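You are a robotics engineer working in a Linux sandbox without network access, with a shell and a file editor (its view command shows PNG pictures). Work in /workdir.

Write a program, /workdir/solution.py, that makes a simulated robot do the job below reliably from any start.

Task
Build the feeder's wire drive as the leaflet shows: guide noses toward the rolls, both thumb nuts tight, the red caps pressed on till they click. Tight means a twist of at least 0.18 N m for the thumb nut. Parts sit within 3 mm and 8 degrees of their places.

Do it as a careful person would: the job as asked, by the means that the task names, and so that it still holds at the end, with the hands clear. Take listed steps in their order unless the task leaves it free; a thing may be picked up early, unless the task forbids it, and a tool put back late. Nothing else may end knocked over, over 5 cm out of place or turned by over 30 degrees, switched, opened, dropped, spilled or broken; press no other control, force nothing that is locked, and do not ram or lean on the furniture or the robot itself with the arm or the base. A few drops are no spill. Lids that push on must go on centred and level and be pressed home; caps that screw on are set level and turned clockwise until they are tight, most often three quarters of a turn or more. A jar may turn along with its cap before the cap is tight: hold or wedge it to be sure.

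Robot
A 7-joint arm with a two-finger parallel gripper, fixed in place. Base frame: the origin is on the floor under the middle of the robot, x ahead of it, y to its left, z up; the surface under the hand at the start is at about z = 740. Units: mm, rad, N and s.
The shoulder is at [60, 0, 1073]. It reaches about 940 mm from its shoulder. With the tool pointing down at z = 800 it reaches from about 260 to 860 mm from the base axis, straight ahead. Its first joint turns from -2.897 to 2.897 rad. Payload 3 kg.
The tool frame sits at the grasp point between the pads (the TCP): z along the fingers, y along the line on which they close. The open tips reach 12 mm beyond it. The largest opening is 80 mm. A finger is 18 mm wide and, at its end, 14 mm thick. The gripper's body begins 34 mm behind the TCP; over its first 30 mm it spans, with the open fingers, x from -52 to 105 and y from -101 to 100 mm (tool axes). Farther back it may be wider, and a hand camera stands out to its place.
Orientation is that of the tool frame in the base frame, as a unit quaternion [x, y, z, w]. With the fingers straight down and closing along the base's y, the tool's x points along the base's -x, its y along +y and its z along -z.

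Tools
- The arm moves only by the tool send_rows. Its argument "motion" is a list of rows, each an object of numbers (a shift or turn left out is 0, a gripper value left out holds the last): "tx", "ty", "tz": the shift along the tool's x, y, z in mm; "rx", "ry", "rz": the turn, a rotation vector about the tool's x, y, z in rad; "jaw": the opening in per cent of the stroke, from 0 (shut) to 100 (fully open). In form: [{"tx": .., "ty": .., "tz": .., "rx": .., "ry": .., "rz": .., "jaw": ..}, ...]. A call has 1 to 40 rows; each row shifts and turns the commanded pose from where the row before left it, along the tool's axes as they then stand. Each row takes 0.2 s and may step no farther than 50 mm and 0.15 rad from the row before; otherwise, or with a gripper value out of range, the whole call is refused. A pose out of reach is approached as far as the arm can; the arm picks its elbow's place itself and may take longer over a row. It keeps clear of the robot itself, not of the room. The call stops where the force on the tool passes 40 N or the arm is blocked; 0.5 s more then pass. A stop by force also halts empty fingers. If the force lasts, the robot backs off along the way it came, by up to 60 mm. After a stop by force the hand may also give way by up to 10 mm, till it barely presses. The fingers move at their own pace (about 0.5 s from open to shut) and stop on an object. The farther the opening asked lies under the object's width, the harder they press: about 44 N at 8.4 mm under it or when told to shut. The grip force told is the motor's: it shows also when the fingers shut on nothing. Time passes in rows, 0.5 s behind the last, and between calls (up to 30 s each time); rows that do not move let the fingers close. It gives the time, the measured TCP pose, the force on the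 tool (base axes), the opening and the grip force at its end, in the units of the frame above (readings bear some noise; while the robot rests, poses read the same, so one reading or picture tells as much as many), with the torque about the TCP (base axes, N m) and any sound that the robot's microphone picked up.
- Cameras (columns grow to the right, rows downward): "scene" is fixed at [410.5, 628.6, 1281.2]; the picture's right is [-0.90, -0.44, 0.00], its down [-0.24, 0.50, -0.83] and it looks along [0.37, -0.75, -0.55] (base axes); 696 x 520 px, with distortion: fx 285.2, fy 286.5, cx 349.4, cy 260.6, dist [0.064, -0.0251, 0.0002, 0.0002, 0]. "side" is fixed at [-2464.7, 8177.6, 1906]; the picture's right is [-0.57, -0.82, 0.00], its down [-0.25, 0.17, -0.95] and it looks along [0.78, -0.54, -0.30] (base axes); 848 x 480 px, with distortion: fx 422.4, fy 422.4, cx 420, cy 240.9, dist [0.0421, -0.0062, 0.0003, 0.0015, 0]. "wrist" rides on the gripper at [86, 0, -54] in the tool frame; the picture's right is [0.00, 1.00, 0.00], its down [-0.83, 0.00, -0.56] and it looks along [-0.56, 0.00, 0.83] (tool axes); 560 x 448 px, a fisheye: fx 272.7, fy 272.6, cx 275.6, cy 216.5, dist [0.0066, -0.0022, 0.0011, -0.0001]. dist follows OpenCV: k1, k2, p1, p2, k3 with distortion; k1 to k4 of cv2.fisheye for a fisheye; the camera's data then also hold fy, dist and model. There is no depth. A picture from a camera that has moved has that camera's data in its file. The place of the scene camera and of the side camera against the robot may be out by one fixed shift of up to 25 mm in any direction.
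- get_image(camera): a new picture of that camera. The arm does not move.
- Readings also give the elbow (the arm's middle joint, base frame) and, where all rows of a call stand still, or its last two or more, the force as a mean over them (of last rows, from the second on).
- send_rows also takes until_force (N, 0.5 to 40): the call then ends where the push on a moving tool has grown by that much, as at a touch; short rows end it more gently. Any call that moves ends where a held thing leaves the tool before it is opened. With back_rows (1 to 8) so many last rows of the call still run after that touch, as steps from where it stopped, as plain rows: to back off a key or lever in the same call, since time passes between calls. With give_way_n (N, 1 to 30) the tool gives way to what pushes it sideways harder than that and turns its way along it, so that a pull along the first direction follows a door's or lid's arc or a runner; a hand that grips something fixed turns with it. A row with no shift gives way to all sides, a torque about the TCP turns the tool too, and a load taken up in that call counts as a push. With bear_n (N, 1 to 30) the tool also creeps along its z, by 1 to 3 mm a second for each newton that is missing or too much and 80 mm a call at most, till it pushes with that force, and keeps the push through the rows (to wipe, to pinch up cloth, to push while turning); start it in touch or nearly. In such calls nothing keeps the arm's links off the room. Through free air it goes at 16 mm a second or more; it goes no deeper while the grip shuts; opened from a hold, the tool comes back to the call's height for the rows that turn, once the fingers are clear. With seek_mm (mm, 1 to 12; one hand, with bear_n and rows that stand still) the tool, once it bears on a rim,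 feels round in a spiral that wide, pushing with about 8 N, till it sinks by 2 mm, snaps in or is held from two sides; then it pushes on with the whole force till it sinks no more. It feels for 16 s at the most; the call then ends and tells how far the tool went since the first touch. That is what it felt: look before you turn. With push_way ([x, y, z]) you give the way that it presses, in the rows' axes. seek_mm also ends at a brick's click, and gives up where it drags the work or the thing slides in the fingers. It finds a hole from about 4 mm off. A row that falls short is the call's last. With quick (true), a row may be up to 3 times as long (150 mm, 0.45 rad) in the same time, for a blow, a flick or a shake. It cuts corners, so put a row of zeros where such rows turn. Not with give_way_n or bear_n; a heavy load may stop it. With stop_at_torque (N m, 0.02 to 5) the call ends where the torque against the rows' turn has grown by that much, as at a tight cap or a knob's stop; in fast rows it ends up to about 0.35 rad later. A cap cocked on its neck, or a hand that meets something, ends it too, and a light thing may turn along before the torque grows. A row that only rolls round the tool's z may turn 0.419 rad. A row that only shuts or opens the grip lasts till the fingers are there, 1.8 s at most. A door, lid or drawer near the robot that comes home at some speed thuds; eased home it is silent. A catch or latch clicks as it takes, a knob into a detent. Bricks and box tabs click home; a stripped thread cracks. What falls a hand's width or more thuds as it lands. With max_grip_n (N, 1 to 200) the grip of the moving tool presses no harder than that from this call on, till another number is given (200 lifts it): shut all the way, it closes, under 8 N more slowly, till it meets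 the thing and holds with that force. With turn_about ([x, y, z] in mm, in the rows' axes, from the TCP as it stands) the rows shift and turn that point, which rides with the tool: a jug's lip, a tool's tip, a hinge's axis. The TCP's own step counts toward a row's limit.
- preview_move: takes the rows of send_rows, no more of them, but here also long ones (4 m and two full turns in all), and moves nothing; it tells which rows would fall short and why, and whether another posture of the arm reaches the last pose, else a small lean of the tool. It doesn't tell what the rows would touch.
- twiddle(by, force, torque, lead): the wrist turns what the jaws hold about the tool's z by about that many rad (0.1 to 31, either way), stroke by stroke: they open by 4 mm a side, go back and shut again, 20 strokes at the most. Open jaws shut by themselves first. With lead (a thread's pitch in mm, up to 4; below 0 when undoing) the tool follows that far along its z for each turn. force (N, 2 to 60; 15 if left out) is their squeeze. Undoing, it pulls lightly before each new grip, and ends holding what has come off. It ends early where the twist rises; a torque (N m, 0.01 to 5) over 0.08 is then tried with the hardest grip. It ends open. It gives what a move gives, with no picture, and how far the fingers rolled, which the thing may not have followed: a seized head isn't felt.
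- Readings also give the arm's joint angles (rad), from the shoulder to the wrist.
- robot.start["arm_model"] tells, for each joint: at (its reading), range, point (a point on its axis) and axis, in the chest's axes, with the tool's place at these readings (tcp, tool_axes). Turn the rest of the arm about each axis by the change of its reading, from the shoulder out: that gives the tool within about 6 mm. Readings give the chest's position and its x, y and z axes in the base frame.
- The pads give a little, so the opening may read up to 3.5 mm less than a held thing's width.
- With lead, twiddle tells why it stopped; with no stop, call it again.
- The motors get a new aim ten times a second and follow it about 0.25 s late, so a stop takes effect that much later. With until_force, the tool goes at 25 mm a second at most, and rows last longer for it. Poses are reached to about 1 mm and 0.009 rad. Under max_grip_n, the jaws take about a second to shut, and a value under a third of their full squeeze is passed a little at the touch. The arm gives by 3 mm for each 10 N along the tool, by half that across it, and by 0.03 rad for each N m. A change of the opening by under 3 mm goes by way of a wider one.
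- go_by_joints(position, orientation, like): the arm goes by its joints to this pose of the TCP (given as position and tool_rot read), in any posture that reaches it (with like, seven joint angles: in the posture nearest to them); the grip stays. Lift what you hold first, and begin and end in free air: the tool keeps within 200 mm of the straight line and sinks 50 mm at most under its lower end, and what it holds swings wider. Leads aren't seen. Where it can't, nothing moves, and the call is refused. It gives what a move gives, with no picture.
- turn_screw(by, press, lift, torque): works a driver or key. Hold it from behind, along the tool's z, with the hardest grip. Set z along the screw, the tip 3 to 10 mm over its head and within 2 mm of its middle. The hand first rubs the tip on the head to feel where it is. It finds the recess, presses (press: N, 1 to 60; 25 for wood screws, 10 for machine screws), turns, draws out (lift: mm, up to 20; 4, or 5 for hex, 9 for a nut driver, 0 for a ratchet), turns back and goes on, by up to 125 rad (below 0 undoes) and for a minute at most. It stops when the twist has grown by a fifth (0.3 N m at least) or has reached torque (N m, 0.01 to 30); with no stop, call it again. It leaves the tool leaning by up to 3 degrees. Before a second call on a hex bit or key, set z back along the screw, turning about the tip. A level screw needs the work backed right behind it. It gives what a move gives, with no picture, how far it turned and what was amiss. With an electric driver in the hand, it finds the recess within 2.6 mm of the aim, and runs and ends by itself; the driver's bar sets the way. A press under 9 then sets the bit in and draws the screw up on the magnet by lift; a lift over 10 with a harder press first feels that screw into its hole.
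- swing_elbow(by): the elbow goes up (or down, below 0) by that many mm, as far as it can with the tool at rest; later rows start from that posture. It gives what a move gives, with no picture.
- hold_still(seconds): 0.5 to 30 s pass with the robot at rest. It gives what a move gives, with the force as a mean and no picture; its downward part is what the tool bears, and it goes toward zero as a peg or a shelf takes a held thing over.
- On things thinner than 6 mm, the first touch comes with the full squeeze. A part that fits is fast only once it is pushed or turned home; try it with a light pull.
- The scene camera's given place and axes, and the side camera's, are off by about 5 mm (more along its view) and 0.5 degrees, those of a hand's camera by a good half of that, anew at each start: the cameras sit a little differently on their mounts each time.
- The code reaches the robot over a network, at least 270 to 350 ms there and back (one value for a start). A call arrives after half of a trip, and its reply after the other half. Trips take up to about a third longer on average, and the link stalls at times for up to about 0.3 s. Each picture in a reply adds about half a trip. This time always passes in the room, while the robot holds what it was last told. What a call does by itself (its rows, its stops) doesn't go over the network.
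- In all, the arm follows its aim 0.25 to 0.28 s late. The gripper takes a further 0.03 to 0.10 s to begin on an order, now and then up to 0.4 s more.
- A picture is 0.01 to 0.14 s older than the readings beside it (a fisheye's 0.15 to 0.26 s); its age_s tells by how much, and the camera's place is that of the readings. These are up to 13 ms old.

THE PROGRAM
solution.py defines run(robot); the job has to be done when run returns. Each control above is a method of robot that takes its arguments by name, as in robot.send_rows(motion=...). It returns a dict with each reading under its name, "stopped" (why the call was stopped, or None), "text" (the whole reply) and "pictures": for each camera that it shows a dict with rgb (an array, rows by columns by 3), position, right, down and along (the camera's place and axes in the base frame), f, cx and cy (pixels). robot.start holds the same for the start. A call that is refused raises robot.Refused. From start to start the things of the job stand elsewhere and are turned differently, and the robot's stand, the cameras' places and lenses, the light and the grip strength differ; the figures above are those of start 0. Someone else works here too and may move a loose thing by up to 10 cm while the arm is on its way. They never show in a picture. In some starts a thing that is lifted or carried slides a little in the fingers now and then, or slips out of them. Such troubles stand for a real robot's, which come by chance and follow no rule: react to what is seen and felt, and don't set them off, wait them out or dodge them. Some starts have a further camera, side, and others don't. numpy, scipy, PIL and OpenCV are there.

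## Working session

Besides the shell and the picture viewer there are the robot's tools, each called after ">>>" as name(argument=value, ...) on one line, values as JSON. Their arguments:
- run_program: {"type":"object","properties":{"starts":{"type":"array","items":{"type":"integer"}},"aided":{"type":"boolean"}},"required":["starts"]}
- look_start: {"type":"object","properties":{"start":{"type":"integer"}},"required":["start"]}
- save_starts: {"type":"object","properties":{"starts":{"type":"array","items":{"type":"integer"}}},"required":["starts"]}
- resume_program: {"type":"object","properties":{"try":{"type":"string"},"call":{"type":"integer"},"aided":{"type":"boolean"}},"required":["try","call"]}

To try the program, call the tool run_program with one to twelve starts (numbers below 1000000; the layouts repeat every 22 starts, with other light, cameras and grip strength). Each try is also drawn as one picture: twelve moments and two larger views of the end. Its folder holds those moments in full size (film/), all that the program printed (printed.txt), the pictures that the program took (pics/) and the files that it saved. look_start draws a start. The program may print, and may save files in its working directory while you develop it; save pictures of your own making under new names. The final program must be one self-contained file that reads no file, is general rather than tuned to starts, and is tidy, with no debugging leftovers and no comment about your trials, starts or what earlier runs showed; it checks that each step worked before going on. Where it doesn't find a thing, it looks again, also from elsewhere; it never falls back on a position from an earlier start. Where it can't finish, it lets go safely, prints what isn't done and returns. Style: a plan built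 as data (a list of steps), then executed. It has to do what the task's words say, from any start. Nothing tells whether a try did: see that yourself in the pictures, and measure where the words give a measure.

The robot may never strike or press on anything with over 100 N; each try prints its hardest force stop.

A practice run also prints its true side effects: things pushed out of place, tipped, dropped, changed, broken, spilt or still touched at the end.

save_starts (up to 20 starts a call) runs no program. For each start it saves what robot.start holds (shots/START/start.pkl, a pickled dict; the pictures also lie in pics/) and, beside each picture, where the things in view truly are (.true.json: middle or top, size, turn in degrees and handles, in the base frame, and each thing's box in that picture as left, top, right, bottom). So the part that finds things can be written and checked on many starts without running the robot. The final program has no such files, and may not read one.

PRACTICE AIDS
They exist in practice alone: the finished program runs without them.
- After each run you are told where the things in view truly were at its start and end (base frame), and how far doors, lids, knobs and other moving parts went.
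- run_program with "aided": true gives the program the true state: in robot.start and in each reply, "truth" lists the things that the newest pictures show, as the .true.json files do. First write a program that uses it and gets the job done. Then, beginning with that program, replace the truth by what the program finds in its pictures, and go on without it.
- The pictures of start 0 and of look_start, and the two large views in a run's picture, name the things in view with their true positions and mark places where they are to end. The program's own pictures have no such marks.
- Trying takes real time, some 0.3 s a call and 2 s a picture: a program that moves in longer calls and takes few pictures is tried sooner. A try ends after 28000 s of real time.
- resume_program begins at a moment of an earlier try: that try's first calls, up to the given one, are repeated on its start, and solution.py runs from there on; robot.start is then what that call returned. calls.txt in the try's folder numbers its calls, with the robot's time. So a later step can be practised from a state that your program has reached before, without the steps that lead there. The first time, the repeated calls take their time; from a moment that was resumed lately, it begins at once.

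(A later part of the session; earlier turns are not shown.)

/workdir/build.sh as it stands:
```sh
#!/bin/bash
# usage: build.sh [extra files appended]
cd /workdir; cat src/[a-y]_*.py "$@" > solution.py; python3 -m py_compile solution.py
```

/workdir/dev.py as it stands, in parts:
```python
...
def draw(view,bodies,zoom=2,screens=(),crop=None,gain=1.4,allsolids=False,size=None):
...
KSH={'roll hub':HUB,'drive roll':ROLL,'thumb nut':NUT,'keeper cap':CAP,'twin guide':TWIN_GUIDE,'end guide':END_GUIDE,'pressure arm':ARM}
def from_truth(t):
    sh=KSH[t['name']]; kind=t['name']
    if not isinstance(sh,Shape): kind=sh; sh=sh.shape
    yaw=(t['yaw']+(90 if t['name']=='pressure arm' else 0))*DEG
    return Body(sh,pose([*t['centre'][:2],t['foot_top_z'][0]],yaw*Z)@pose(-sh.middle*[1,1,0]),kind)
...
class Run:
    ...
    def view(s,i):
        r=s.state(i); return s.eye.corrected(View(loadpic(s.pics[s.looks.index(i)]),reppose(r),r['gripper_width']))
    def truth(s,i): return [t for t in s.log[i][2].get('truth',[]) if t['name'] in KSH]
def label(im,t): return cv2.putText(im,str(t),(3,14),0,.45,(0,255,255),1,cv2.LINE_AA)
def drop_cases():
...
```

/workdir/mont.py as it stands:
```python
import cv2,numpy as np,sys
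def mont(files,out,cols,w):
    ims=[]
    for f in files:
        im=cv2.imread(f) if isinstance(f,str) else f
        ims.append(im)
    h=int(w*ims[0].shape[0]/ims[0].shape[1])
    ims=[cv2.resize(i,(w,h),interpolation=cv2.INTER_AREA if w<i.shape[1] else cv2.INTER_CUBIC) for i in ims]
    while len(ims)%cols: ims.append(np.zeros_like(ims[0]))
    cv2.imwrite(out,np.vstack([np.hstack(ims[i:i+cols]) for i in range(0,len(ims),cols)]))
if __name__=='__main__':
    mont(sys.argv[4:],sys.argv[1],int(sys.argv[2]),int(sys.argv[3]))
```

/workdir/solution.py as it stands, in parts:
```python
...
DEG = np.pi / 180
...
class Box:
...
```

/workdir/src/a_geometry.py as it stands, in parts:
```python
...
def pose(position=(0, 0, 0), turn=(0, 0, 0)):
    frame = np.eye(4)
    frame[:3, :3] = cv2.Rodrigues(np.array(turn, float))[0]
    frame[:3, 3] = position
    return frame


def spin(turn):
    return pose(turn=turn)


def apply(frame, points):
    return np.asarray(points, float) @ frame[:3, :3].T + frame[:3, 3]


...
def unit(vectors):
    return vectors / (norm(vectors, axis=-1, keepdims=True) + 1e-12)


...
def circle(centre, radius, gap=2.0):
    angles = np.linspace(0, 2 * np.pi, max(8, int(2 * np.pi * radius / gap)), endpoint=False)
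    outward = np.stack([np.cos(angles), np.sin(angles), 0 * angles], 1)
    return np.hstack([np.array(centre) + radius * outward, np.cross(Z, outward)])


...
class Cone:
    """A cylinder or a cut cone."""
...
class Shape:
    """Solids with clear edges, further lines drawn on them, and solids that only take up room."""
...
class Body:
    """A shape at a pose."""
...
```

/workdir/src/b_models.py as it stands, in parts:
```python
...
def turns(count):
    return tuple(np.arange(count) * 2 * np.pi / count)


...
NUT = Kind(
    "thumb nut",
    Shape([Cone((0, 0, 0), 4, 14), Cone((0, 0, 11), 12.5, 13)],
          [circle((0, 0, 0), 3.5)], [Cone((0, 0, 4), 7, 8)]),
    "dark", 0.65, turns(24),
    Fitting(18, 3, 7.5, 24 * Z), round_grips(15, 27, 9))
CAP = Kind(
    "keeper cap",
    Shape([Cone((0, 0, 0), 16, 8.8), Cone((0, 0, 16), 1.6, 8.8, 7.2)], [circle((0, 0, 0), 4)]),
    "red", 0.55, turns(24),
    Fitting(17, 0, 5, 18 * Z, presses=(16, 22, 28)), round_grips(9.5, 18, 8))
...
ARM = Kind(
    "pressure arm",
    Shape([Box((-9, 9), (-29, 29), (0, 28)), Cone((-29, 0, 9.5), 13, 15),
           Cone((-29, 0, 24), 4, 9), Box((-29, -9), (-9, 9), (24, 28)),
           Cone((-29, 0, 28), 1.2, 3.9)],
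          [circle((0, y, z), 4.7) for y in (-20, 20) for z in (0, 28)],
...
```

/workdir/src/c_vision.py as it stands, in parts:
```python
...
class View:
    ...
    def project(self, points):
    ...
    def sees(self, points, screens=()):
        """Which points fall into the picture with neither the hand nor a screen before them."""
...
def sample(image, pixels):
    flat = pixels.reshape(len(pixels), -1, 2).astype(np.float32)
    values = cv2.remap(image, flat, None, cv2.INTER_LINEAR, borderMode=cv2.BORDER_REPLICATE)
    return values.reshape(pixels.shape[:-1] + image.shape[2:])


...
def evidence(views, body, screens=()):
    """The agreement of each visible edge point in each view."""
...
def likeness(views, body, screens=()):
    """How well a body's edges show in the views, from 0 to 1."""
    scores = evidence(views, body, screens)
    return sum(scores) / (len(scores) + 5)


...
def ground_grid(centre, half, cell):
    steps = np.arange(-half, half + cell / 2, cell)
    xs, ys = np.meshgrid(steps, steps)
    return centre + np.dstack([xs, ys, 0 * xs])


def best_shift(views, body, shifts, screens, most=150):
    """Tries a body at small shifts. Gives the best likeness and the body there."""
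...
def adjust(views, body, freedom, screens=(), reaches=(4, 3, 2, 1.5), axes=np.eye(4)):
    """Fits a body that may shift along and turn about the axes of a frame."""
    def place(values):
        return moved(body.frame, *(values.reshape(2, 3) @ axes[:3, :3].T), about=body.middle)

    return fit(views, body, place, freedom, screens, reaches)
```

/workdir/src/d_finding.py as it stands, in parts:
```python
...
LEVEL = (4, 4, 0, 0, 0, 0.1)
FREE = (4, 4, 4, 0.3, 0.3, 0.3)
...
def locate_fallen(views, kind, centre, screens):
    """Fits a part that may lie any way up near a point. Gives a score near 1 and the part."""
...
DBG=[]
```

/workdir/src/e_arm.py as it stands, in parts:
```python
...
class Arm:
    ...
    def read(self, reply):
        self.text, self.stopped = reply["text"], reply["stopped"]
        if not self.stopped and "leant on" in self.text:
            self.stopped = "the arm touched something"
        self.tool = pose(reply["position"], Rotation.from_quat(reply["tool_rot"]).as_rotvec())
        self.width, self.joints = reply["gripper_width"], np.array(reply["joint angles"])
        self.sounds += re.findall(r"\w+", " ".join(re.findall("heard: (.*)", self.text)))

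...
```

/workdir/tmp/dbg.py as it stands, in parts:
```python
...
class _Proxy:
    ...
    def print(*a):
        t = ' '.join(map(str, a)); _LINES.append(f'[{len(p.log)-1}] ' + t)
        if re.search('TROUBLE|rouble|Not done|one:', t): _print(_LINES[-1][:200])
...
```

```bash
cd /workdir && cat dev.py tmp/drops.py tmp/falltest.py tmp/show.py; nproc
```

```text
import glob,pickle,json,time
for _f in sorted(glob.glob('/workdir/src/[a-y]_*.py')): exec(compile(open(_f).read(),_f,'exec'))
from mont import mont
np.set_printoptions(suppress=True,linewidth=200,precision=2)
def loadpic(png):
    p=json.load(open(png[:-4]+'.json')); p['rgb']=cv2.imread(png)[...,::-1].copy(); return p
def reppose(rep): return pose(rep['position'],Rotation.from_quat(rep['tool_rot']).as_rotvec())
def draw(view,bodies,zoom=2,screens=(),crop=None,gain=1.4,allsolids=False,size=None):
    im=np.uint8(255*(view.rgb[...,::-1]/255)**(1/gain)); o=np.zeros(2)
    if crop is not None:
        c=view.project(np.array(crop[0],float)); r=crop[1]*view.focal[0]/norm(crop[0]-view.eye); zoom=(size or 300)/2/r; o=c-r
        im=cv2.warpAffine(im,np.array([[zoom,0,-o[0]*zoom],[0,zoom,-o[1]*zoom]]),(size or 300,size or 300),flags=cv2.INTER_CUBIC)
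    else: im=cv2.warpAffine(im,np.array([[zoom,0,0.],[0,zoom,0]]),(int(im.shape[1]*zoom),int(im.shape[0]*zoom)),flags=cv2.INTER_CUBIC)
    for b in bodies:
        if allsolids: b=Body(Shape(b.shape.solids,b.shape.marks),b.frame)
        for p in seen_edges(view,b,screens)[1]: cv2.circle(im,np.int32((p-o)*zoom*16),12,(255,255,0),-1,cv2.LINE_AA,4)
    return im
KSH={'roll hub':HUB,'drive roll':ROLL,'thumb nut':NUT,'keeper cap':CAP,'twin guide':TWIN_GUIDE,'end guide':END_GUIDE,'pressure arm':ARM}
def from_truth(t):
    sh=KSH[t['name']]; kind=t['name']
    if not isinstance(sh,Shape): kind=sh; sh=sh.shape
    yaw=(t['yaw']+(90 if t['name']=='pressure arm' else 0))*DEG
    return Body(sh,pose([*t['centre'][:2],t['foot_top_z'][0]],yaw*Z)@pose(-sh.middle*[1,1,0]),kind)
SURV={**{s:f'/workdir/runs/009_start{s}' for s in (22,1,2,4,5,7,8,9,10)},**{s:f'/workdir/runs/020_start{s}' for s in (3,6,11,12,13,15,16,17,18,19,20,21)}}
def load_survey(st):
    import os
    log,F,mount,off,corr,start=pickle.load(open(SURV[st]+'/log.pkl','rb'))
    eye=Eye.__new__(Eye); eye.mount=mount; eye.offset=np.zeros(3); eye.correction=np.eye(4)
    views=[View(p,t,w) for tag,p,t,w,tr in log]; c=f'/workdir/tmp/cal_{st}.pkl'
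    if not os.path.exists(c):
        cal=[v for v,l in zip(views,log) if l[0]!='survey']
        if st==12: F=F@spin(np.pi*Z)
        if st==10: F=pose(F[:3,3])
        f=eye.calibrate(cal,Body(FEEDER,F)); pickle.dump((f.frame,eye.mount,eye.offset,eye.correction),open(c,'wb'))
    F,eye.mount,eye.offset,eye.correction=pickle.load(open(c,'rb'))
    truth=[]
    for t in [t for l in log for t in l[4]]+start.get('truth',[]):
        if 'centre' in t and not any(u['name']==t['name'] and norm(np.subtract(u['centre'],t['centre']))<8 for u in truth): truth.append(t)
    return [eye.corrected(v) for v in views],Body(FEEDER,F),truth,eye,start
class Run:
    def __init__(s,name):
        s.dir='/workdir/runs/'+name; s.log,e,fx,s.tint=pickle.load(open(s.dir+'/log.pkl','rb'))
        s.eye=Eye.__new__(Eye); s.eye.mount,s.eye.offset,s.eye.correction=e
        s.feeder=Body(FEEDER,fx[0]); s.fixed=[s.feeder]+[Body(LEAFLET,f) for f in fx[1:]]
        s.looks=[i for i,l in enumerate(s.log) if l[0]=='get_image' and l[1]['camera']=='wrist']
        s.pics=sorted(glob.glob(s.dir+'/pics/*_wrist.png'),key=lambda f:int(f.split('/')[-1].split('_')[0]))[1:]
        assert len(s.pics)==len(s.looks),(len(s.pics),len(s.looks))
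    def state(s,i): return next(l[2] for l in s.log[i::-1] if 'tool_rot' in l[2] and l[2]['tool_rot'] is not None)
    def view(s,i):
        r=s.state(i); return s.eye.corrected(View(loadpic(s.pics[s.looks.index(i)]),reppose(r),r['gripper_width']))
    def truth(s,i): return [t for t in s.log[i][2].get('truth',[]) if t['name'] in KSH]
def label(im,t): return cv2.putText(im,str(t),(3,14),0,.45,(0,255,255),1,cv2.LINE_AA)
def drop_cases():
    import os
    for name in sorted(glob.glob('/workdir/runs/025*')):
        r=Run(os.path.basename(name)); lines=open(name+'/dbg.txt').read().split('\n')
        for a,l in enumerate(lines):
            if 'VIEWS' not in l: continue
            i0,i1=[int(re.match(r'\[(\d+)',x)[1]) for x in (lines[a-1],l)]; c=np.array(eval(l[l.rindex('['):])); idx=[i for i in r.looks if i0<i<=i1]
            allt=[]
            for i in range(i0-2,i1+1):
                for t in r.truth(i):
                    if not any(u['name']==t['name'] and norm(np.subtract(u['centre'],t['centre']))<8 for u in allt): allt.append(t)
            if not idx: continue
            t=min(allt,key=lambda t:norm(t['centre']-c))
            yield r,[r.view(i) for i in idx],t,[u for u in allt if u is not t]

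def run(robot):
    job = Job(robot, [step.arguments[0] for step in PLAN if step.arguments]); a=job.arm
    job.find_feeder(); job.survey(); b=job.bench; rng=np.random.default_rng(int(abs(b.loose[0].middle[1])*10))
    for n,place in enumerate(list(job.empty_seats)):
        k=place.kind
        try:
            if n in (0,2,7,9): job.fit_part(place); continue
            for rep in range(2):
                ps=[p for p in b.loose if p.kind is k and b.upright_grasp(p,p)]
                if not ps: break
                job.fetch(k); seat=b.seating(job.on_feeder(place),job.grasp)
                way=b.low_way(a.tool@BACK_OFF,moved(seat.frame@job.grasp.hold,k.fitting.clear*Z),a.width,job.held)
                rows=a.rows(way+way[-1:]*2,40,.14); i=rng.integers(len(rows)//4,len(rows)); rows[i]['jaw']=(a.width+8)/.8
                a.call('send_rows',motion=rows[:40]); job.held=None; a.rest(5); a.back_off(50)
                job.tour([job.eye.facing(b.feeder.frame[:3,3],a.chain.azimuth(b.feeder.middle),0,300,25*DEG)])
                tr=robot.log[-1][2]['truth']+robot.get_image(camera='scene')['truth']
                ts=[t for t in tr if t['name']==k.name and all(norm(q.middle-t['centre'])>12 for q in b.things() if q.kind is not None and q.kind.name==k.name)]
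                if not ts: print('DROP',k.name,i,len(rows),'unseen'); break
                t=ts[0]; c=np.array(t['centre']); print('DROP',k.name,i,len(rows),apply(inv(b.feeder.frame),c).round(),t['tilt'],t['foot_top_z'])
                q=Body(k.shape,pose([*c[:2],t['foot_top_z'][0]],(t['yaw']+90*(k is ARM))*DEG*Z)@pose(-k.shape.middle*[1,1,0]),k)
                if t['tilt']==0 and t['foot_top_z'][0]<742 and False: b.loose.append(q); continue
                az=a.chain.azimuth(c); job.tour([job.eye.facing(c,az+y*DEG,0,190,25*DEG) for y in (-80,0,80,170)]); print('VIEWS',k.name,c.tolist())
                if t['tilt']==0 and t['foot_top_z'][0]<742: b.loose.append(q)
                else: b.fixed.append(q); break
        except Trouble as e:
            print('oops',e)
            try: job.recover()
            except Trouble as e: print('oops2',e); job.let_go(50)
exec(open('/workdir/dev.py').read())
import sys
ims=[]; sel=[int(a) for a in sys.argv[1:]]; res={}
for n,(r,views,t,others) in enumerate(drop_cases()):
    if sel and n not in sel: continue
    k=KSH[t['name']]; t0=time.time(); sc=r.fixed+[from_truth(o) for o in others if o['tilt']<3]; c=np.array(t['centre'])
    s,b=locate_fallen(views,k,c+[3,-3,2],sc); res[n]=b.frame
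    print(n,k.name[-5:],'%.0fs %.2f'%(time.time()-t0,s),t['tilt'],round(np.arccos(b.frame[2,2])/DEG),(b.middle-c).round(),DBG[-1],flush=True)
    ims.append(label(draw(views[0],[b],crop=(c,45 if 'arm' in t['name'] else 28),size=200,gain=1.6),n))
mont(ims,'tmp/v.png',7,200); pickle.dump(res,open('tmp/fall.pkl','wb'))
import pickle,sys,re,numpy as np
log=pickle.load(open(f'/workdir/runs/{sys.argv[1]}/log.pkl','rb'))[0]
for i in range(int(sys.argv[2]),min(len(log),int(sys.argv[3])+1)):
    n,kw,r,h,stack=log[i]
    extra=[l for l in r['text'].split('\n') if not re.match(r'(time|position|tool_rot|force|mean force|wrist_torque|gripper_width|finger_force|joint|elbow|chest|truth)',l)]
    print(i,r.get('time'),n[:6],'/'.join(stack.split('/')[-3:]),{k:v for k,v in kw.items() if k not in('position','orientation','like','camera')},r.get('position'),r.get('force'),r.get('gripper_width'),np.round(r.get('joint angles',0),1).tolist() if len(sys.argv)>4 else '','' if n=='get_image' else ' | '.join(extra)[:150])
2
```

```bash
cd /workdir && ./build.sh tmp/dbg.py && echo ok
```

```text
ok
```

>>> run_program(starts=[4,15,16,7,9], aided=true)

```text
start 4: the program ran to its end; ended at 1012 s after 321 calls; force stops 0; side effects: none; picture: runs/026_start4/film.png
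truly, at the start (base frame, mm): roll hub middle [568.0, 336.0, 750.0], turned -32.0 degrees; drive roll middle [728.0, -67.0, 747.0], turned -161.0 degrees; pressure arm middle [636.0, -114.0, 754.0], turned 51.0 degrees; roll hub middle [526.0, -29.0, 750.0], turned 82.0 degrees; drive roll middle [472.0, 181.0, 747.0], turned -27.0 degrees; end guide middle [793.0, -72.0, 753.0], turned 1.0 degrees; pressure arm middle [537.0, -176.0, 754.0], turned -48.0 degrees; twin guide middle [464.0, -232.0, 753.0], turned -63.0 degrees; thumb nut middle [691.0, 315.0, 752.0], turned -96.0 degrees; keeper cap middle [792.0, 149.0, 749.0], turned 58.0 degrees; thumb nut middle [780.0, 312.0, 752.0], turned -58.0 degrees; keeper cap middle [473.0, 30.0, 749.0], turned -175.0 degrees
truly, at the end (base frame, mm): drive roll middle [620.0, 136.0, 819.0], turned -116.0 degrees; end guide middle [640.0, 172.0, 815.0], turned -90.0 degrees; pressure arm middle [668.0, 137.0, 816.0], turned -90.0 degrees; drive roll middle [620.0, 64.0, 819.0], turned -27.0 degrees; end guide middle [640.0, 29.0, 815.0], turned 90.0 degrees; pressure arm middle [668.0, 64.0, 816.0], turned -90.0 degrees; twin guide middle [640.0, 100.0, 815.0], turned 90.0 degrees; thumb nut middle [619.0, 136.0, 838.0], turned -136.0 degrees; keeper cap middle [685.0, 156.0, 841.0], turned 43.0 degrees; thumb nut middle [619.0, 64.0, 838.0], turned -79.0 degrees; keeper cap middle [685.0, 44.0, 840.0], turned -175.0 degrees; leaflet middle [957.0, 88.0, 873.0], turned -86.0 degrees

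start 15: the program ran to its end; ended at 1176 s after 404 calls; force stops 0; side effects: none; picture: runs/026_start15/film.png
truly, at the start (base frame, mm): roll hub middle [269.0, 837.0, 750.0], turned 10.0 degrees; drive roll middle [423.0, 676.0, 747.0], turned 169.0 degrees; end guide middle [317.0, 459.0, 753.0], turned -31.0 degrees; pressure arm middle [630.0, 365.0, 754.0], turned -1.0 degrees; roll hub middle [280.0, 757.0, 750.0], turned -156.0 degrees; drive roll middle [183.0, 565.0, 747.0], turned -70.0 degrees; end guide middle [507.0, 412.0, 753.0], turned -152.0 degrees; pressure arm middle [658.0, 479.0, 754.0], turned -30.0 degrees; twin guide middle [578.0, 434.0, 753.0], turned -16.0 degrees; thumb nut middle [160.0, 792.0, 752.0], turned -81.0 degrees; keeper cap middle [536.0, 514.0, 749.0], turned 146.0 degrees; thumb nut middle [370.0, 815.0, 752.0], turned -58.0 degrees; keeper cap middle [322.0, 552.0, 749.0], turned -64.0 degrees
truly, at the end (base frame, mm): drive roll middle [343.0, 606.0, 819.0], turned 170.0 degrees; end guide middle [332.0, 645.0, 815.0], turned -45.0 degrees; pressure arm middle [427.0, 589.0, 816.0], turned -45.0 degrees; drive roll middle [393.0, 555.0, 819.0], turned -85.0 degrees; end guide middle [433.0, 544.0, 815.0], turned 134.0 degrees; pressure arm middle [376.0, 640.0, 816.0], turned -44.0 degrees; twin guide middle [383.0, 594.0, 815.0], turned 135.0 degrees; thumb nut middle [342.0, 605.0, 838.0], turned -135.0 degrees; keeper cap middle [374.0, 665.0, 840.0], turned 41.0 degrees; thumb nut middle [393.0, 554.0, 838.0], turned -95.0 degrees; keeper cap middle [453.0, 586.0, 840.0], turned -49.0 degrees; leaflet middle [568.0, 840.0, 873.0], turned -50.0 degrees
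[113] TROUBLE the fingers missed the roll hub 41.3

start 16: the program ran to its end; ended at 1024 s after 338 calls; force stops 0; side effects: none; picture: runs/026_start16/film.png
truly, at the start (base frame, mm): roll hub middle [610.0, 15.0, 750.0], turned -8.0 degrees; drive roll middle [867.0, 131.0, 747.0], turned -168.0 degrees; end guide middle [872.0, 8.0, 753.0], turned -22.0 degrees; pressure arm middle [781.0, -177.0, 754.0], turned 73.0 degrees; roll hub middle [518.0, 165.0, 750.0], turned 15.0 degrees; drive roll middle [665.0, 345.0, 747.0], turned -159.0 degrees; end guide middle [492.0, -139.0, 753.0], turned 107.0 degrees; pressure arm middle [799.0, -281.0, 754.0], turned 112.0 degrees; twin guide middle [568.0, -233.0, 753.0], turned -10.0 degrees; thumb nut middle [736.0, 347.0, 752.0], turned 124.0 degrees; keeper cap middle [683.0, -320.0, 749.0], turned -12.0 degrees; thumb nut middle [909.0, 215.0, 752.0], turned -36.0 degrees; keeper cap middle [889.0, -62.0, 749.0], turned 130.0 degrees
truly, at the end (base frame, mm): roll hub middle [720.0, 14.0, 816.0], turned 0.0 degrees; drive roll middle [721.0, 86.0, 819.0], turned 178.0 degrees; end guide middle [741.0, 121.0, 815.0], turned -90.0 degrees; pressure arm middle [767.0, 86.0, 816.0], turned -90.0 degrees; roll hub middle [720.0, 86.0, 816.0], turned 0.0 degrees; drive roll middle [720.0, 14.0, 819.0], turned 172.0 degrees; end guide middle [740.0, -21.0, 815.0], turned 90.0 degrees; pressure arm middle [767.0, 15.0, 816.0], turned -91.0 degrees; twin guide middle [741.0, 50.0, 815.0], turned 90.0 degrees; thumb nut middle [720.0, 14.0, 838.0], turned 71.0 degrees; keeper cap middle [785.0, -6.0, 840.0], turned 18.0 degrees; thumb nut middle [719.0, 86.0, 838.0], turned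 -18.0 degrees; keeper cap middle [785.0, 106.0, 840.0], turned 162.0 degrees; leaflet middle [1051.0, -8.0, 873.0], turned -91.0 degrees

start 7: the program ran to its end; ended at 1200 s after 444 calls; force stops 0; side effects: none; picture: runs/026_start7/film.png
truly, at the start (base frame, mm): roll hub middle [517.0, 212.0, 750.0], turned -1.0 degrees; drive roll middle [712.0, 256.0, 747.0], turned 129.0 degrees; end guide middle [575.0, -264.0, 753.0], turned 91.0 degrees; pressure arm middle [573.0, -188.0, 754.0], turned -141.0 degrees; roll hub middle [756.0, 97.0, 750.0], turned 64.0 degrees; drive roll middle [741.0, 25.0, 747.0], turned -97.0 degrees; end guide middle [766.0, -87.0, 753.0], turned -65.0 degrees; pressure arm middle [707.0, -269.0, 754.0], turned -93.0 degrees; twin guide middle [837.0, -143.0, 753.0], turned -90.0 degrees; thumb nut middle [424.0, 183.0, 752.0], turned -132.0 degrees; keeper cap middle [741.0, -206.0, 749.0], turned -149.0 degrees; thumb nut middle [623.0, 332.0, 752.0], turned 23.0 degrees; keeper cap middle [523.0, -273.0, 749.0], turned -4.0 degrees
truly, at the end (base frame, mm): roll hub middle [620.0, 36.0, 816.0], turned -1.0 degrees; drive roll middle [620.0, 36.0, 819.0], turned 120.0 degrees; end guide middle [641.0, 71.0, 815.0], turned -89.0 degrees; pressure arm middle [668.0, -37.0, 816.0], turned -89.0 degrees; roll hub middle [620.0, -36.0, 816.0], turned 90.0 degrees; drive roll middle [620.0, -37.0, 819.0], turned -66.0 degrees; end guide middle [640.0, -72.0, 815.0], turned 90.0 degrees; pressure arm middle [668.0, 36.0, 816.0], turned -90.0 degrees; twin guide middle [640.0, 0.0, 815.0], turned 90.0 degrees; thumb nut middle [619.0, -36.0, 838.0], turned 170.0 degrees; keeper cap middle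 [685.0, -56.0, 840.0], turned -134.0 degrees; thumb nut middle [619.0, 36.0, 838.0], turned -29.0 degrees; keeper cap middle [685.0, 56.0, 840.0], turned 28.0 degrees; leaflet middle [972.0, -23.0, 873.0], turned -92.0 degrees
[71] TROUBLE the hand did not arrive (stopped in row 7: the held thing left the tool; the commanded pose is now the measured one) 0.0
[168] TROUBLE the hand did not arrive (stopped in row 7: the held thing left the tool; the commanded pose is now the measured one) 0.1
[345] TROUBLE the hand did not arrive (stopped in row 8: the held thing left the tool; the commanded pose is now the measured one) 0.0

start 9: the program ran to its end; ended at 1282 s after 443 calls; force stops 0; side effects: none; picture: runs/026_start9/film.png
truly, at the start (base frame, mm): roll hub middle [105.0, 471.0, 750.0], turned -175.0 degrees; drive roll middle [352.0, 826.0, 747.0], turned -87.0 degrees; end guide middle [355.0, 425.0, 753.0], turned 123.0 degrees; pressure arm middle [731.0, 455.0, 754.0], turned -26.0 degrees; roll hub middle [169.0, 718.0, 750.0], turned -119.0 degrees; drive roll middle [268.0, 756.0, 747.0], turned 30.0 degrees; end guide middle [405.0, 440.0, 753.0], turned 134.0 degrees; pressure arm middle [582.0, 513.0, 754.0], turned 54.0 degrees; twin guide middle [529.0, 469.0, 753.0], turned 177.0 degrees; thumb nut middle [389.0, 725.0, 752.0], turned -132.0 degrees; keeper cap middle [558.0, 397.0, 749.0], turned -57.0 degrees; thumb nut middle [456.0, 753.0, 752.0], turned 18.0 degrees; keeper cap middle [405.0, 361.0, 749.0], turned -166.0 degrees
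truly, at the end (base frame, mm): drive roll middle [343.0, 605.0, 819.0], turned -116.0 degrees; end guide middle [432.0, 544.0, 815.0], turned 135.0 degrees; pressure arm middle [376.0, 640.0, 816.0], turned -45.0 degrees; drive roll middle [394.0, 555.0, 819.0], turned 120.0 degrees; end guide middle [332.0, 645.0, 815.0], turned -45.0 degrees; pressure arm middle [427.0, 587.0, 816.0], turned -45.0 degrees; twin guide middle [382.0, 595.0, 815.0], turned -44.0 degrees; thumb nut middle [393.0, 554.0, 838.0], turned -161.0 degrees; keeper cap middle [374.0, 665.0, 840.0], turned -26.0 degrees; thumb nut middle [342.0, 605.0, 838.0], turned -9.0 degrees; keeper cap middle [453.0, 586.0, 840.0], turned -150.0 degrees; leaflet middle [617.0, 793.0, 873.0], turned -43.0 degrees
[72] TROUBLE the hand did not arrive (stopped in row 9: the held thing left the tool; the commanded pose is now the measured one) 0.0
[218] TROUBLE the fingers missed the thumb nut 38.2
```

```bash
cd /workdir && for a in "026_start7 69 73" "026_start7 166 169" "026_start7 343 346" "026_start9 70 73"; do python3 tmp/show.py $a | cut -c1-260; echo; done; grep -v '^\[[0-9]*\]  \(down\|pre\|sight\|press\|twiddle\)' runs/026_start4/dbg.txt | head -30
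```

```text
69 155.1 send_r move/send/call {'motion': 1, 'until_force': 8} [756.8, 96.8, 759.6] [0.0, 0.3, -0.8] 31.7  
70 156.8 send_r rest/send/call {'motion': 3} [756.9, 96.9, 759.3] [-0.2, 0.9, -0.4] 20.7  
71 159.2 send_r move/send/call {'motion': 13} [720.9, 60.8, 871.5] [1.2, -0.6, 0.1] 0.0  stopped in row 7: the held thing left the tool; the commanded pose is now the measured one
72 160.9 send_r back_off/send/call {'motion': 4} [720.3, 62.1, 918.2] [0.5, -1.3, 0.1] 0.0  
73 162.7 go_by_ tour/swing_to/call {} [643.7, -0.6, 904.3] [0.9, 0.3, 0.1] 0.0  

166 333.1 send_r move/send/call {'motion': 1, 'until_force': 8} [712.6, 256.5, 754.0] [0.6, -0.2, 0.6] 49.9  
167 334.9 send_r rest/send/call {'motion': 3} [712.1, 256.2, 753.7] [-1.0, -0.7, 0.4] 38.8  
168 337.3 send_r move/send/call {'motion': 15} [692.5, 207.4, 808.8] [0.0, -1.1, 1.6] 0.1  stopped in row 7: the held thing left the tool; the commanded pose is now the measured one
169 339.0 send_r back_off/send/call {'motion': 4} [692.7, 209.4, 858.3] [-0.5, 0.7, -0.1] 0.1  

343 1011.2 send_r move/send/call {'motion': 1, 'until_force': 8} [583.3, -201.8, 767.7] [0.1, -0.6, 0.7] 68.2  
344 1012.9 send_r rest/send/call {'motion': 3} [583.3, -201.7, 767.9] [-0.3, 0.5, 0.7] 57.6  
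345 1015.4 send_r move/send/call {'motion': 12} [629.0, -124.9, 866.0] [-0.9, 2.2, -0.1] 0.0  stopped in row 8: the held thing left the tool; the commanded pose is now the measured one
346 1017.0 send_r back_off/send/call {'motion': 4} [629.4, -128.4, 915.7] [0.6, 0.2, -0.2] 0.0  

70 156.5 send_r move/send/call {'motion': 1, 'until_force': 8} [168.1, 717.1, 758.6] [0.0, 0.3, 0.3] 32.3  
71 158.1 send_r rest/send/call {'motion': 3} [168.2, 717.1, 758.5] [-0.5, 0.0, -0.5] 21.0  
72 160.7 send_r move/send/call {'motion': 16} [251.2, 655.9, 832.8] [2.9, -0.7, 0.7] 0.0  stopped in row 9: the held thing left the tool; the commanded pose is now the measured one
73 162.4 send_r back_off/send/call {'motion': 4} [250.2, 656.3, 882.2] [-0.4, -0.3, -0.9] 0.0  

[0] find the feeder
[4] flip [np.float64(0.58), np.float64(0.24)]
[26] feeder [646.8 100.1 801.6] 0.6201605595758217 9
[26] find the parts
[38] survey 13 of 13 291
[38] bring hemmed-in parts into the open
[41]  bring out 0.48390675868138944 [-0.1  0.  -0.3  0.  -0.   0. ]
[53]  bring out 0.23518513166583366 [-0.1  0.   0.   0.   0.   0. ]
[67]  bring out 100 None
[70]  drag touch [ 0.4 -0.3  0.9] [49.6  6.5  0. ]
[72]  drag end [0.6 0.9 1. ] None
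[77]  bring out 1.247852757820079 [ 0.   0.   0.  -0.   0.   0.4]
[87] put the right hub on its shaft
[103] put the left hub on its shaft
[120] put the right roll on its hub
[137] put the left roll on its hub
[153] screw the right thumb nut tight
[170]  tight [20.   9.2] stopped in row 4: the torque grew by the amount asked; the commanded pose is now the measured one
[175] screw the left thumb nut tight
[188]  seek [0.4 0.2 5.6] stopped in row 12: it sank and bears again, or is held from two sides; the commanded pose is now the measured one
[194]  tight [0.  2.6] stopped in row 3: the torque grew by the amount asked; the commanded pose is now the measured one
[199] set the twin guide into its pocket
[213]  seek [ 1.  -0.9 -0.3] stopped in row 12: it sank and bears again, or is held from two sides; the commanded pose is now the measured one
[218] set the right end guide into its pocket
[230]  seek [0.1 1.  0.2] stopped in row 12: it sank and bears again, or is held from two sides; the commanded pose is now the measured one
[235] set the left end guide into its pocket
[252] put the right pressure arm on its pins
[270] put the left pressure arm on its pins
[286] press the right red cap on
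[304] press the left red cap on
```

View /workdir/runs/026_start7/film.png

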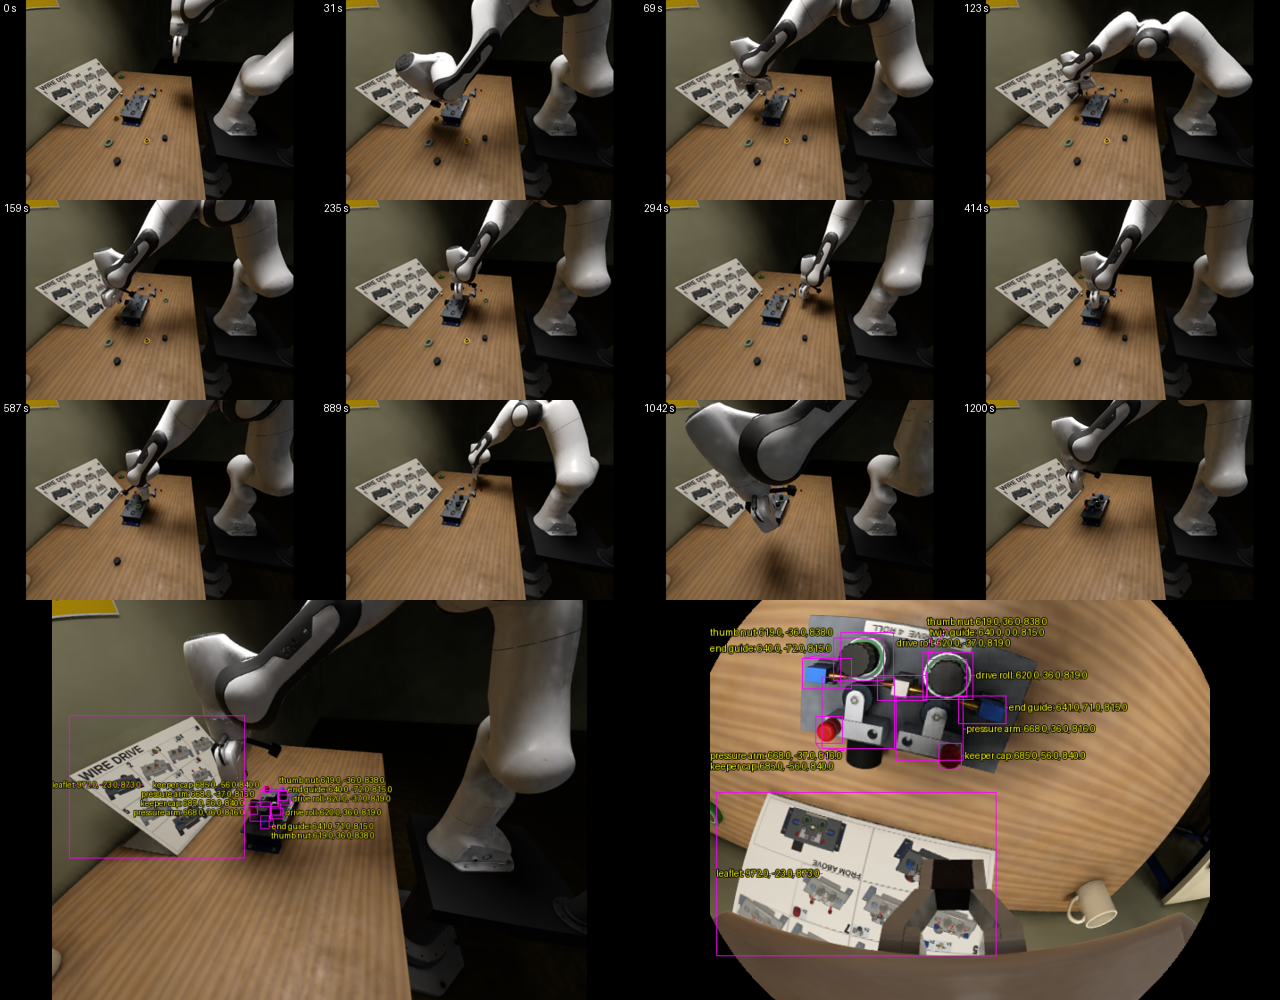

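```bash
cd /workdir && cat > tmp/t1.py <<'E'
exec(open('/workdir/dev.py').read())
ims=[]
for n,(r,views,t,others) in enumerate(drop_cases()):
    c=np.array(t['centre']); print(n,t['name'],t['tilt'],apply(inv(r.feeder.frame),c).round(),len(views))
    if n in (5,6,20,15,17,3):
        for v in views[:3]: ims.append(label(draw(v,[],crop=(c,45 if 'arm' in t['name'] else 24),size=200,gain=1.8),n))
mont(ims,'tmp/v.png',6,200)
E
python3 tmp/t1.py
```

```text
0 thumb nut 91 [ 19. -22.  14.] 4
1 thumb nut 0 [-39.  96.  12.] 4
2 twin guide 90 [  20. -229.  -55.] 4
3 pressure arm 42 [-49.   2.  22.] 4
4 keeper cap 0 [ 38. -55.  39.] 4
5 keeper cap 66 [ -51. -136.  -50.] 4
6 thumb nut 180 [134.  29. -50.] 4
7 thumb nut 0 [ 30. 189. -50.] 4
8 thumb nut 0 [ 3. 36. 12.] 4
9 twin guide 180 [-91.  -5. -49.] 4
10 pressure arm 6 [26. 33. 38.] 4
11 keeper cap 0 [ -84. -206.  -53.] 4
12 keeper cap 0 [ 38. -56.  39.] 4
13 drive roll 0 [-26. -35.  12.] 4
14 thumb nut 0 [-27. -36.  43.] 4
15 pressure arm 180 [ 5. 47. 15.] 4
16 keeper cap 0 [ 84. -99. -52.] 3
17 thumb nut 91 [118.  85. -48.] 4
18 thumb nut 19 [16. 98. 16.] 4
19 twin guide 45 [-7.  5. 13.] 4
20 keeper cap 180 [204.  -4. -53.] 1
```

View /workdir/tmp/v.png

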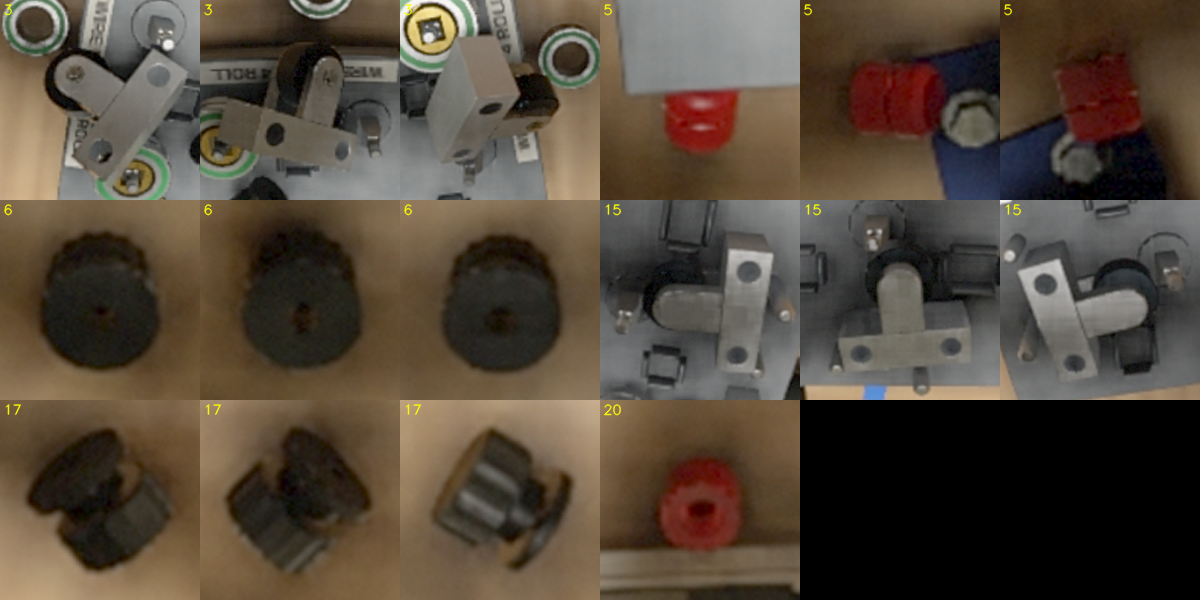

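```bash
cd /workdir && cat > tmp/t2.py <<'E'
exec(open('/workdir/dev.py').read())
ims=[]
NUT2=NUT._replace(shape=Shape([Cone((0, 0, 0), 3, 14), Cone((0,0,3),7,6), Cone((0, 0, 10), 13.7, 12.7)],[circle((0, 0, 0), 3)]))
for n,(r,views,t,others) in enumerate(drop_cases()):
    if n not in (0,17,6,7): continue
    c=np.array(t['centre']); sc=r.fixed
    for k in (NUT,NUT2):
        shifts = np.array(list(itertools.product(np.linspace(-3, 3, 7), repeat=3)))
        gs=[best_shift(views,Body(k.shape,pose(c,w*Z)@spin(t['tilt']*DEG*X)@pose(-k.shape.middle),k),shifts,sc) for w in turns(36)]
        g=max(gs,key=lambda e:e[0])[1]; b=adjust(views,g,FREE,sc,(2,1.5,1.5))
        s,f=locate_fallen(views,k,c+[3,-3,2],sc)
        print(n,round(likeness(views,b,sc),2),round(sum(np.array(evidence(views,b,sc))-.15)),round(np.arccos(b.frame[2,2])/DEG),'free',round(s,2),round(np.arccos(f.frame[2,2])/DEG),DBG[-1])
        if n in (0,17): ims+= [label(draw(v,[b],crop=(c,22),size=240,gain=2),n) for v in views[1:3]]
mont(ims,'tmp/v.png',4,240)
E
python3 tmp/t2.py
```

```text
0 0.18 14 92 free 0.27 92 [(15, 1.0), (9, -1.0), (9, -1.0), (15, 1.0)]
0 0.14 -4 89 free 0.25 92 [(10, 1.0), (-3, -1.0), (-2, -1.0), (9, 1.0)]
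6 0.41 126 179 free 0.75 1 [(166, 1.0), (124, -1.0), (126, -1.0), (164, 1.0)]
6 0.4 122 179 free 0.7 2 [(154, 1.0), (121, -1.0), (122, -1.0), (150, 1.0)]
7 0.64 240 1 free 0.98 1 [(241, 1.0), (142, -1.0), (140, -1.0), (241, 1.0)]
7 0.63 241 0 free 0.98 0 [(242, 1.0), (132, -1.0), (129, -1.0), (243, 1.0)]
17 0.39 132 91 free 0.49 26 [(82, 1.0), (45, -1.0), (45, -1.0), (66, 1.0)]
17 0.35 124 92 free 0.43 47 [(70, 1.0), (31, -1.0), (31, -1.0), (68, 1.0)]
```

View /workdir/tmp/v.png

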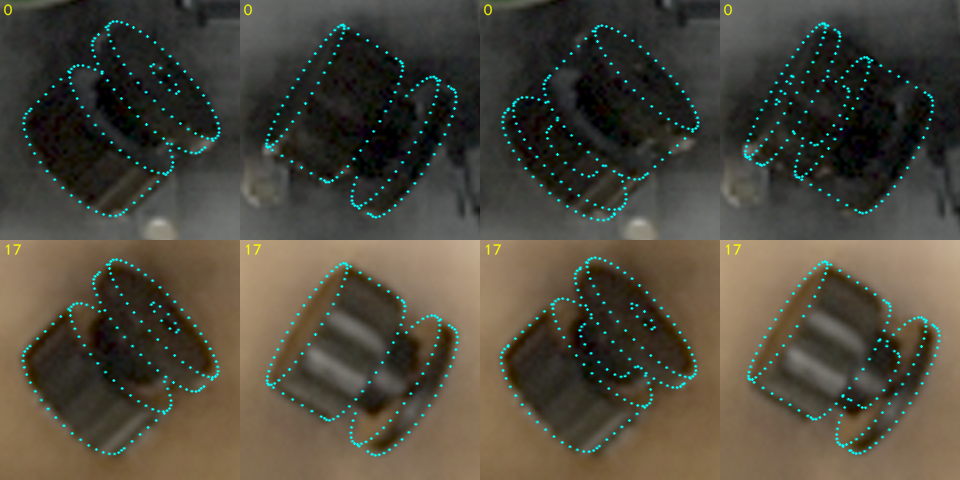

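```bash
cd /workdir && cat > tmp/t3.py <<'E'
exec(open('/workdir/dev.py').read())
import os
def spot(view,frame):
    mid,ring=[np.log(sample(view.rgb,view.project(apply(frame,np.vstack([circle((0,0,0),r,1)[:,:3] for r in rs]))))+10) for rs in ((0.7,1.5,2.2),(5.5,))]
    return (np.median(mid,0)-np.median(ring,0))
def ringedge(view,frame,r):
    b=Body(Shape([],[circle((0,0,0),r,1)],[Box((0,.1),(0,.1),(-1,-.9))]),frame)
    return best_shift([view],b,ground_grid(0*X,1.2,.4).reshape(-1,3),())[0]
res={}
for name in sorted(glob.glob('runs/02[36]*')):
    r=Run(os.path.basename(name))
    for i in r.looks:
        if not r.log[i][4].endswith('sight/tour/look'): continue
        v=r.view(i)
        for t in r.truth(i):
            k=KSH[t['name']]
            if k in (NUT,CAP,ARM) and norm(v.eye-t['centre'])<235:
                b=from_truth(t); b=adjust([v],b,LEVEL); f=b.frame@pose((-29*(k is ARM),0,k.shape.high[2]))
                if v.sees(f[None,:3,3],r.fixed)[0] and unit(v.eye-f[:3,3])[2]>.6: res.setdefault(k.name,[]).append(np.r_[spot(v,f),ringedge(v,f,3.5)])
for k,a in res.items(): print(k,len(a),'\n',np.percentile(a,[2,10,50,90,98],axis=0).T)
for n,(r,views,t,others) in enumerate(drop_cases()):
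    if n not in (6,15,20,17,0,5): continue
    k=KSH[t['name']]; c=np.array(t['centre'])
    if n==17:
        shifts = np.array(list(itertools.product(np.linspace(-3, 3, 7), repeat=3)))
        b=adjust(views,max([best_shift(views,Body(k.shape,pose(c,w*Z)@spin(t['tilt']*DEG*X)@pose(-k.shape.middle),k),shifts,()) for w in turns(36)],key=lambda e:e[0])[1],FREE)
    else: s,b=locate_fallen(views,k,c,r.fixed)
    for z,sg in ((0,-1),(k.shape.high[2],1)):
        f=b.frame@pose((-29*(k is ARM),0,z))
        for v in views:
            cs=unit(v.eye-f[:3,3])@f[:3,2]*sg
            if cs>.25: print(n,k.name,sg,round(cs,2),spot(v,f),round(ringedge(v,f,3.5),2))
E
python3 tmp/t3.py
```

```text
thumb nut 43 
 [[-0.04 -0.02  0.    0.02  0.06]
 [-0.04 -0.03 -0.    0.02  0.03]
 [-0.03 -0.02 -0.    0.02  0.03]
 [ 0.    0.    0.01  0.02  0.02]]
keeper cap 59 
 [[-0.06 -0.04  0.    0.02  0.05]
 [-0.1  -0.05 -0.01  0.05  0.07]
 [-0.08 -0.04  0.02  0.07  0.1 ]
 [ 0.01  0.02  0.08  0.13  0.16]]
pressure arm 38 
 [[-0.52 -0.49 -0.35 -0.19 -0.03]
 [-0.58 -0.52 -0.38 -0.21 -0.08]
 [-0.76 -0.61 -0.49 -0.32 -0.24]
 [ 0.21  0.33  0.55  0.68  0.7 ]]
0 thumb nut -1 0.31 [-0.14 -0.2  -0.16] 0.07
0 thumb nut -1 0.27 [-0.17 -0.18 -0.15] 0.03
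0 thumb nut 1 0.25 [0.06 0.03 0.02] 0.03
5 keeper cap -1 0.76 [-0.03  0.05  0.05] 0.14
5 keeper cap -1 0.41 [-0.11 -0.11 -0.08] 0.2
5 keeper cap -1 0.26 [0.13 0.09 0.08] 0.22
6 thumb nut 1 0.91 [ 0.06 -0.08 -0.12] 0.04
6 thumb nut 1 0.91 [-0.05 -0.24 -0.26] 0.06
6 thumb nut 1 0.89 [-0.23 -0.35 -0.4 ] 0.19
6 thumb nut 1 0.9 [ 0.17  0.02 -0.02] 0.07
15 pressure arm 1 0.9 [-0.  0. -0.] 0.04
15 pressure arm 1 0.94 [-0.03 -0.02 -0.04] 0.04
15 pressure arm 1 0.91 [ 0. -0.  0.] 0.12
15 pressure arm 1 0.84 [0.06 0.05 0.06] 0.07
17 thumb nut -1 0.29 [-0.17 -0.13 -0.06] 0.05
17 thumb nut 1 0.28 [-0.04 -0.03 -0.03] 0.14
20 keeper cap 1 0.89 [-0.18 -0.42 -0.31] 0.15
```

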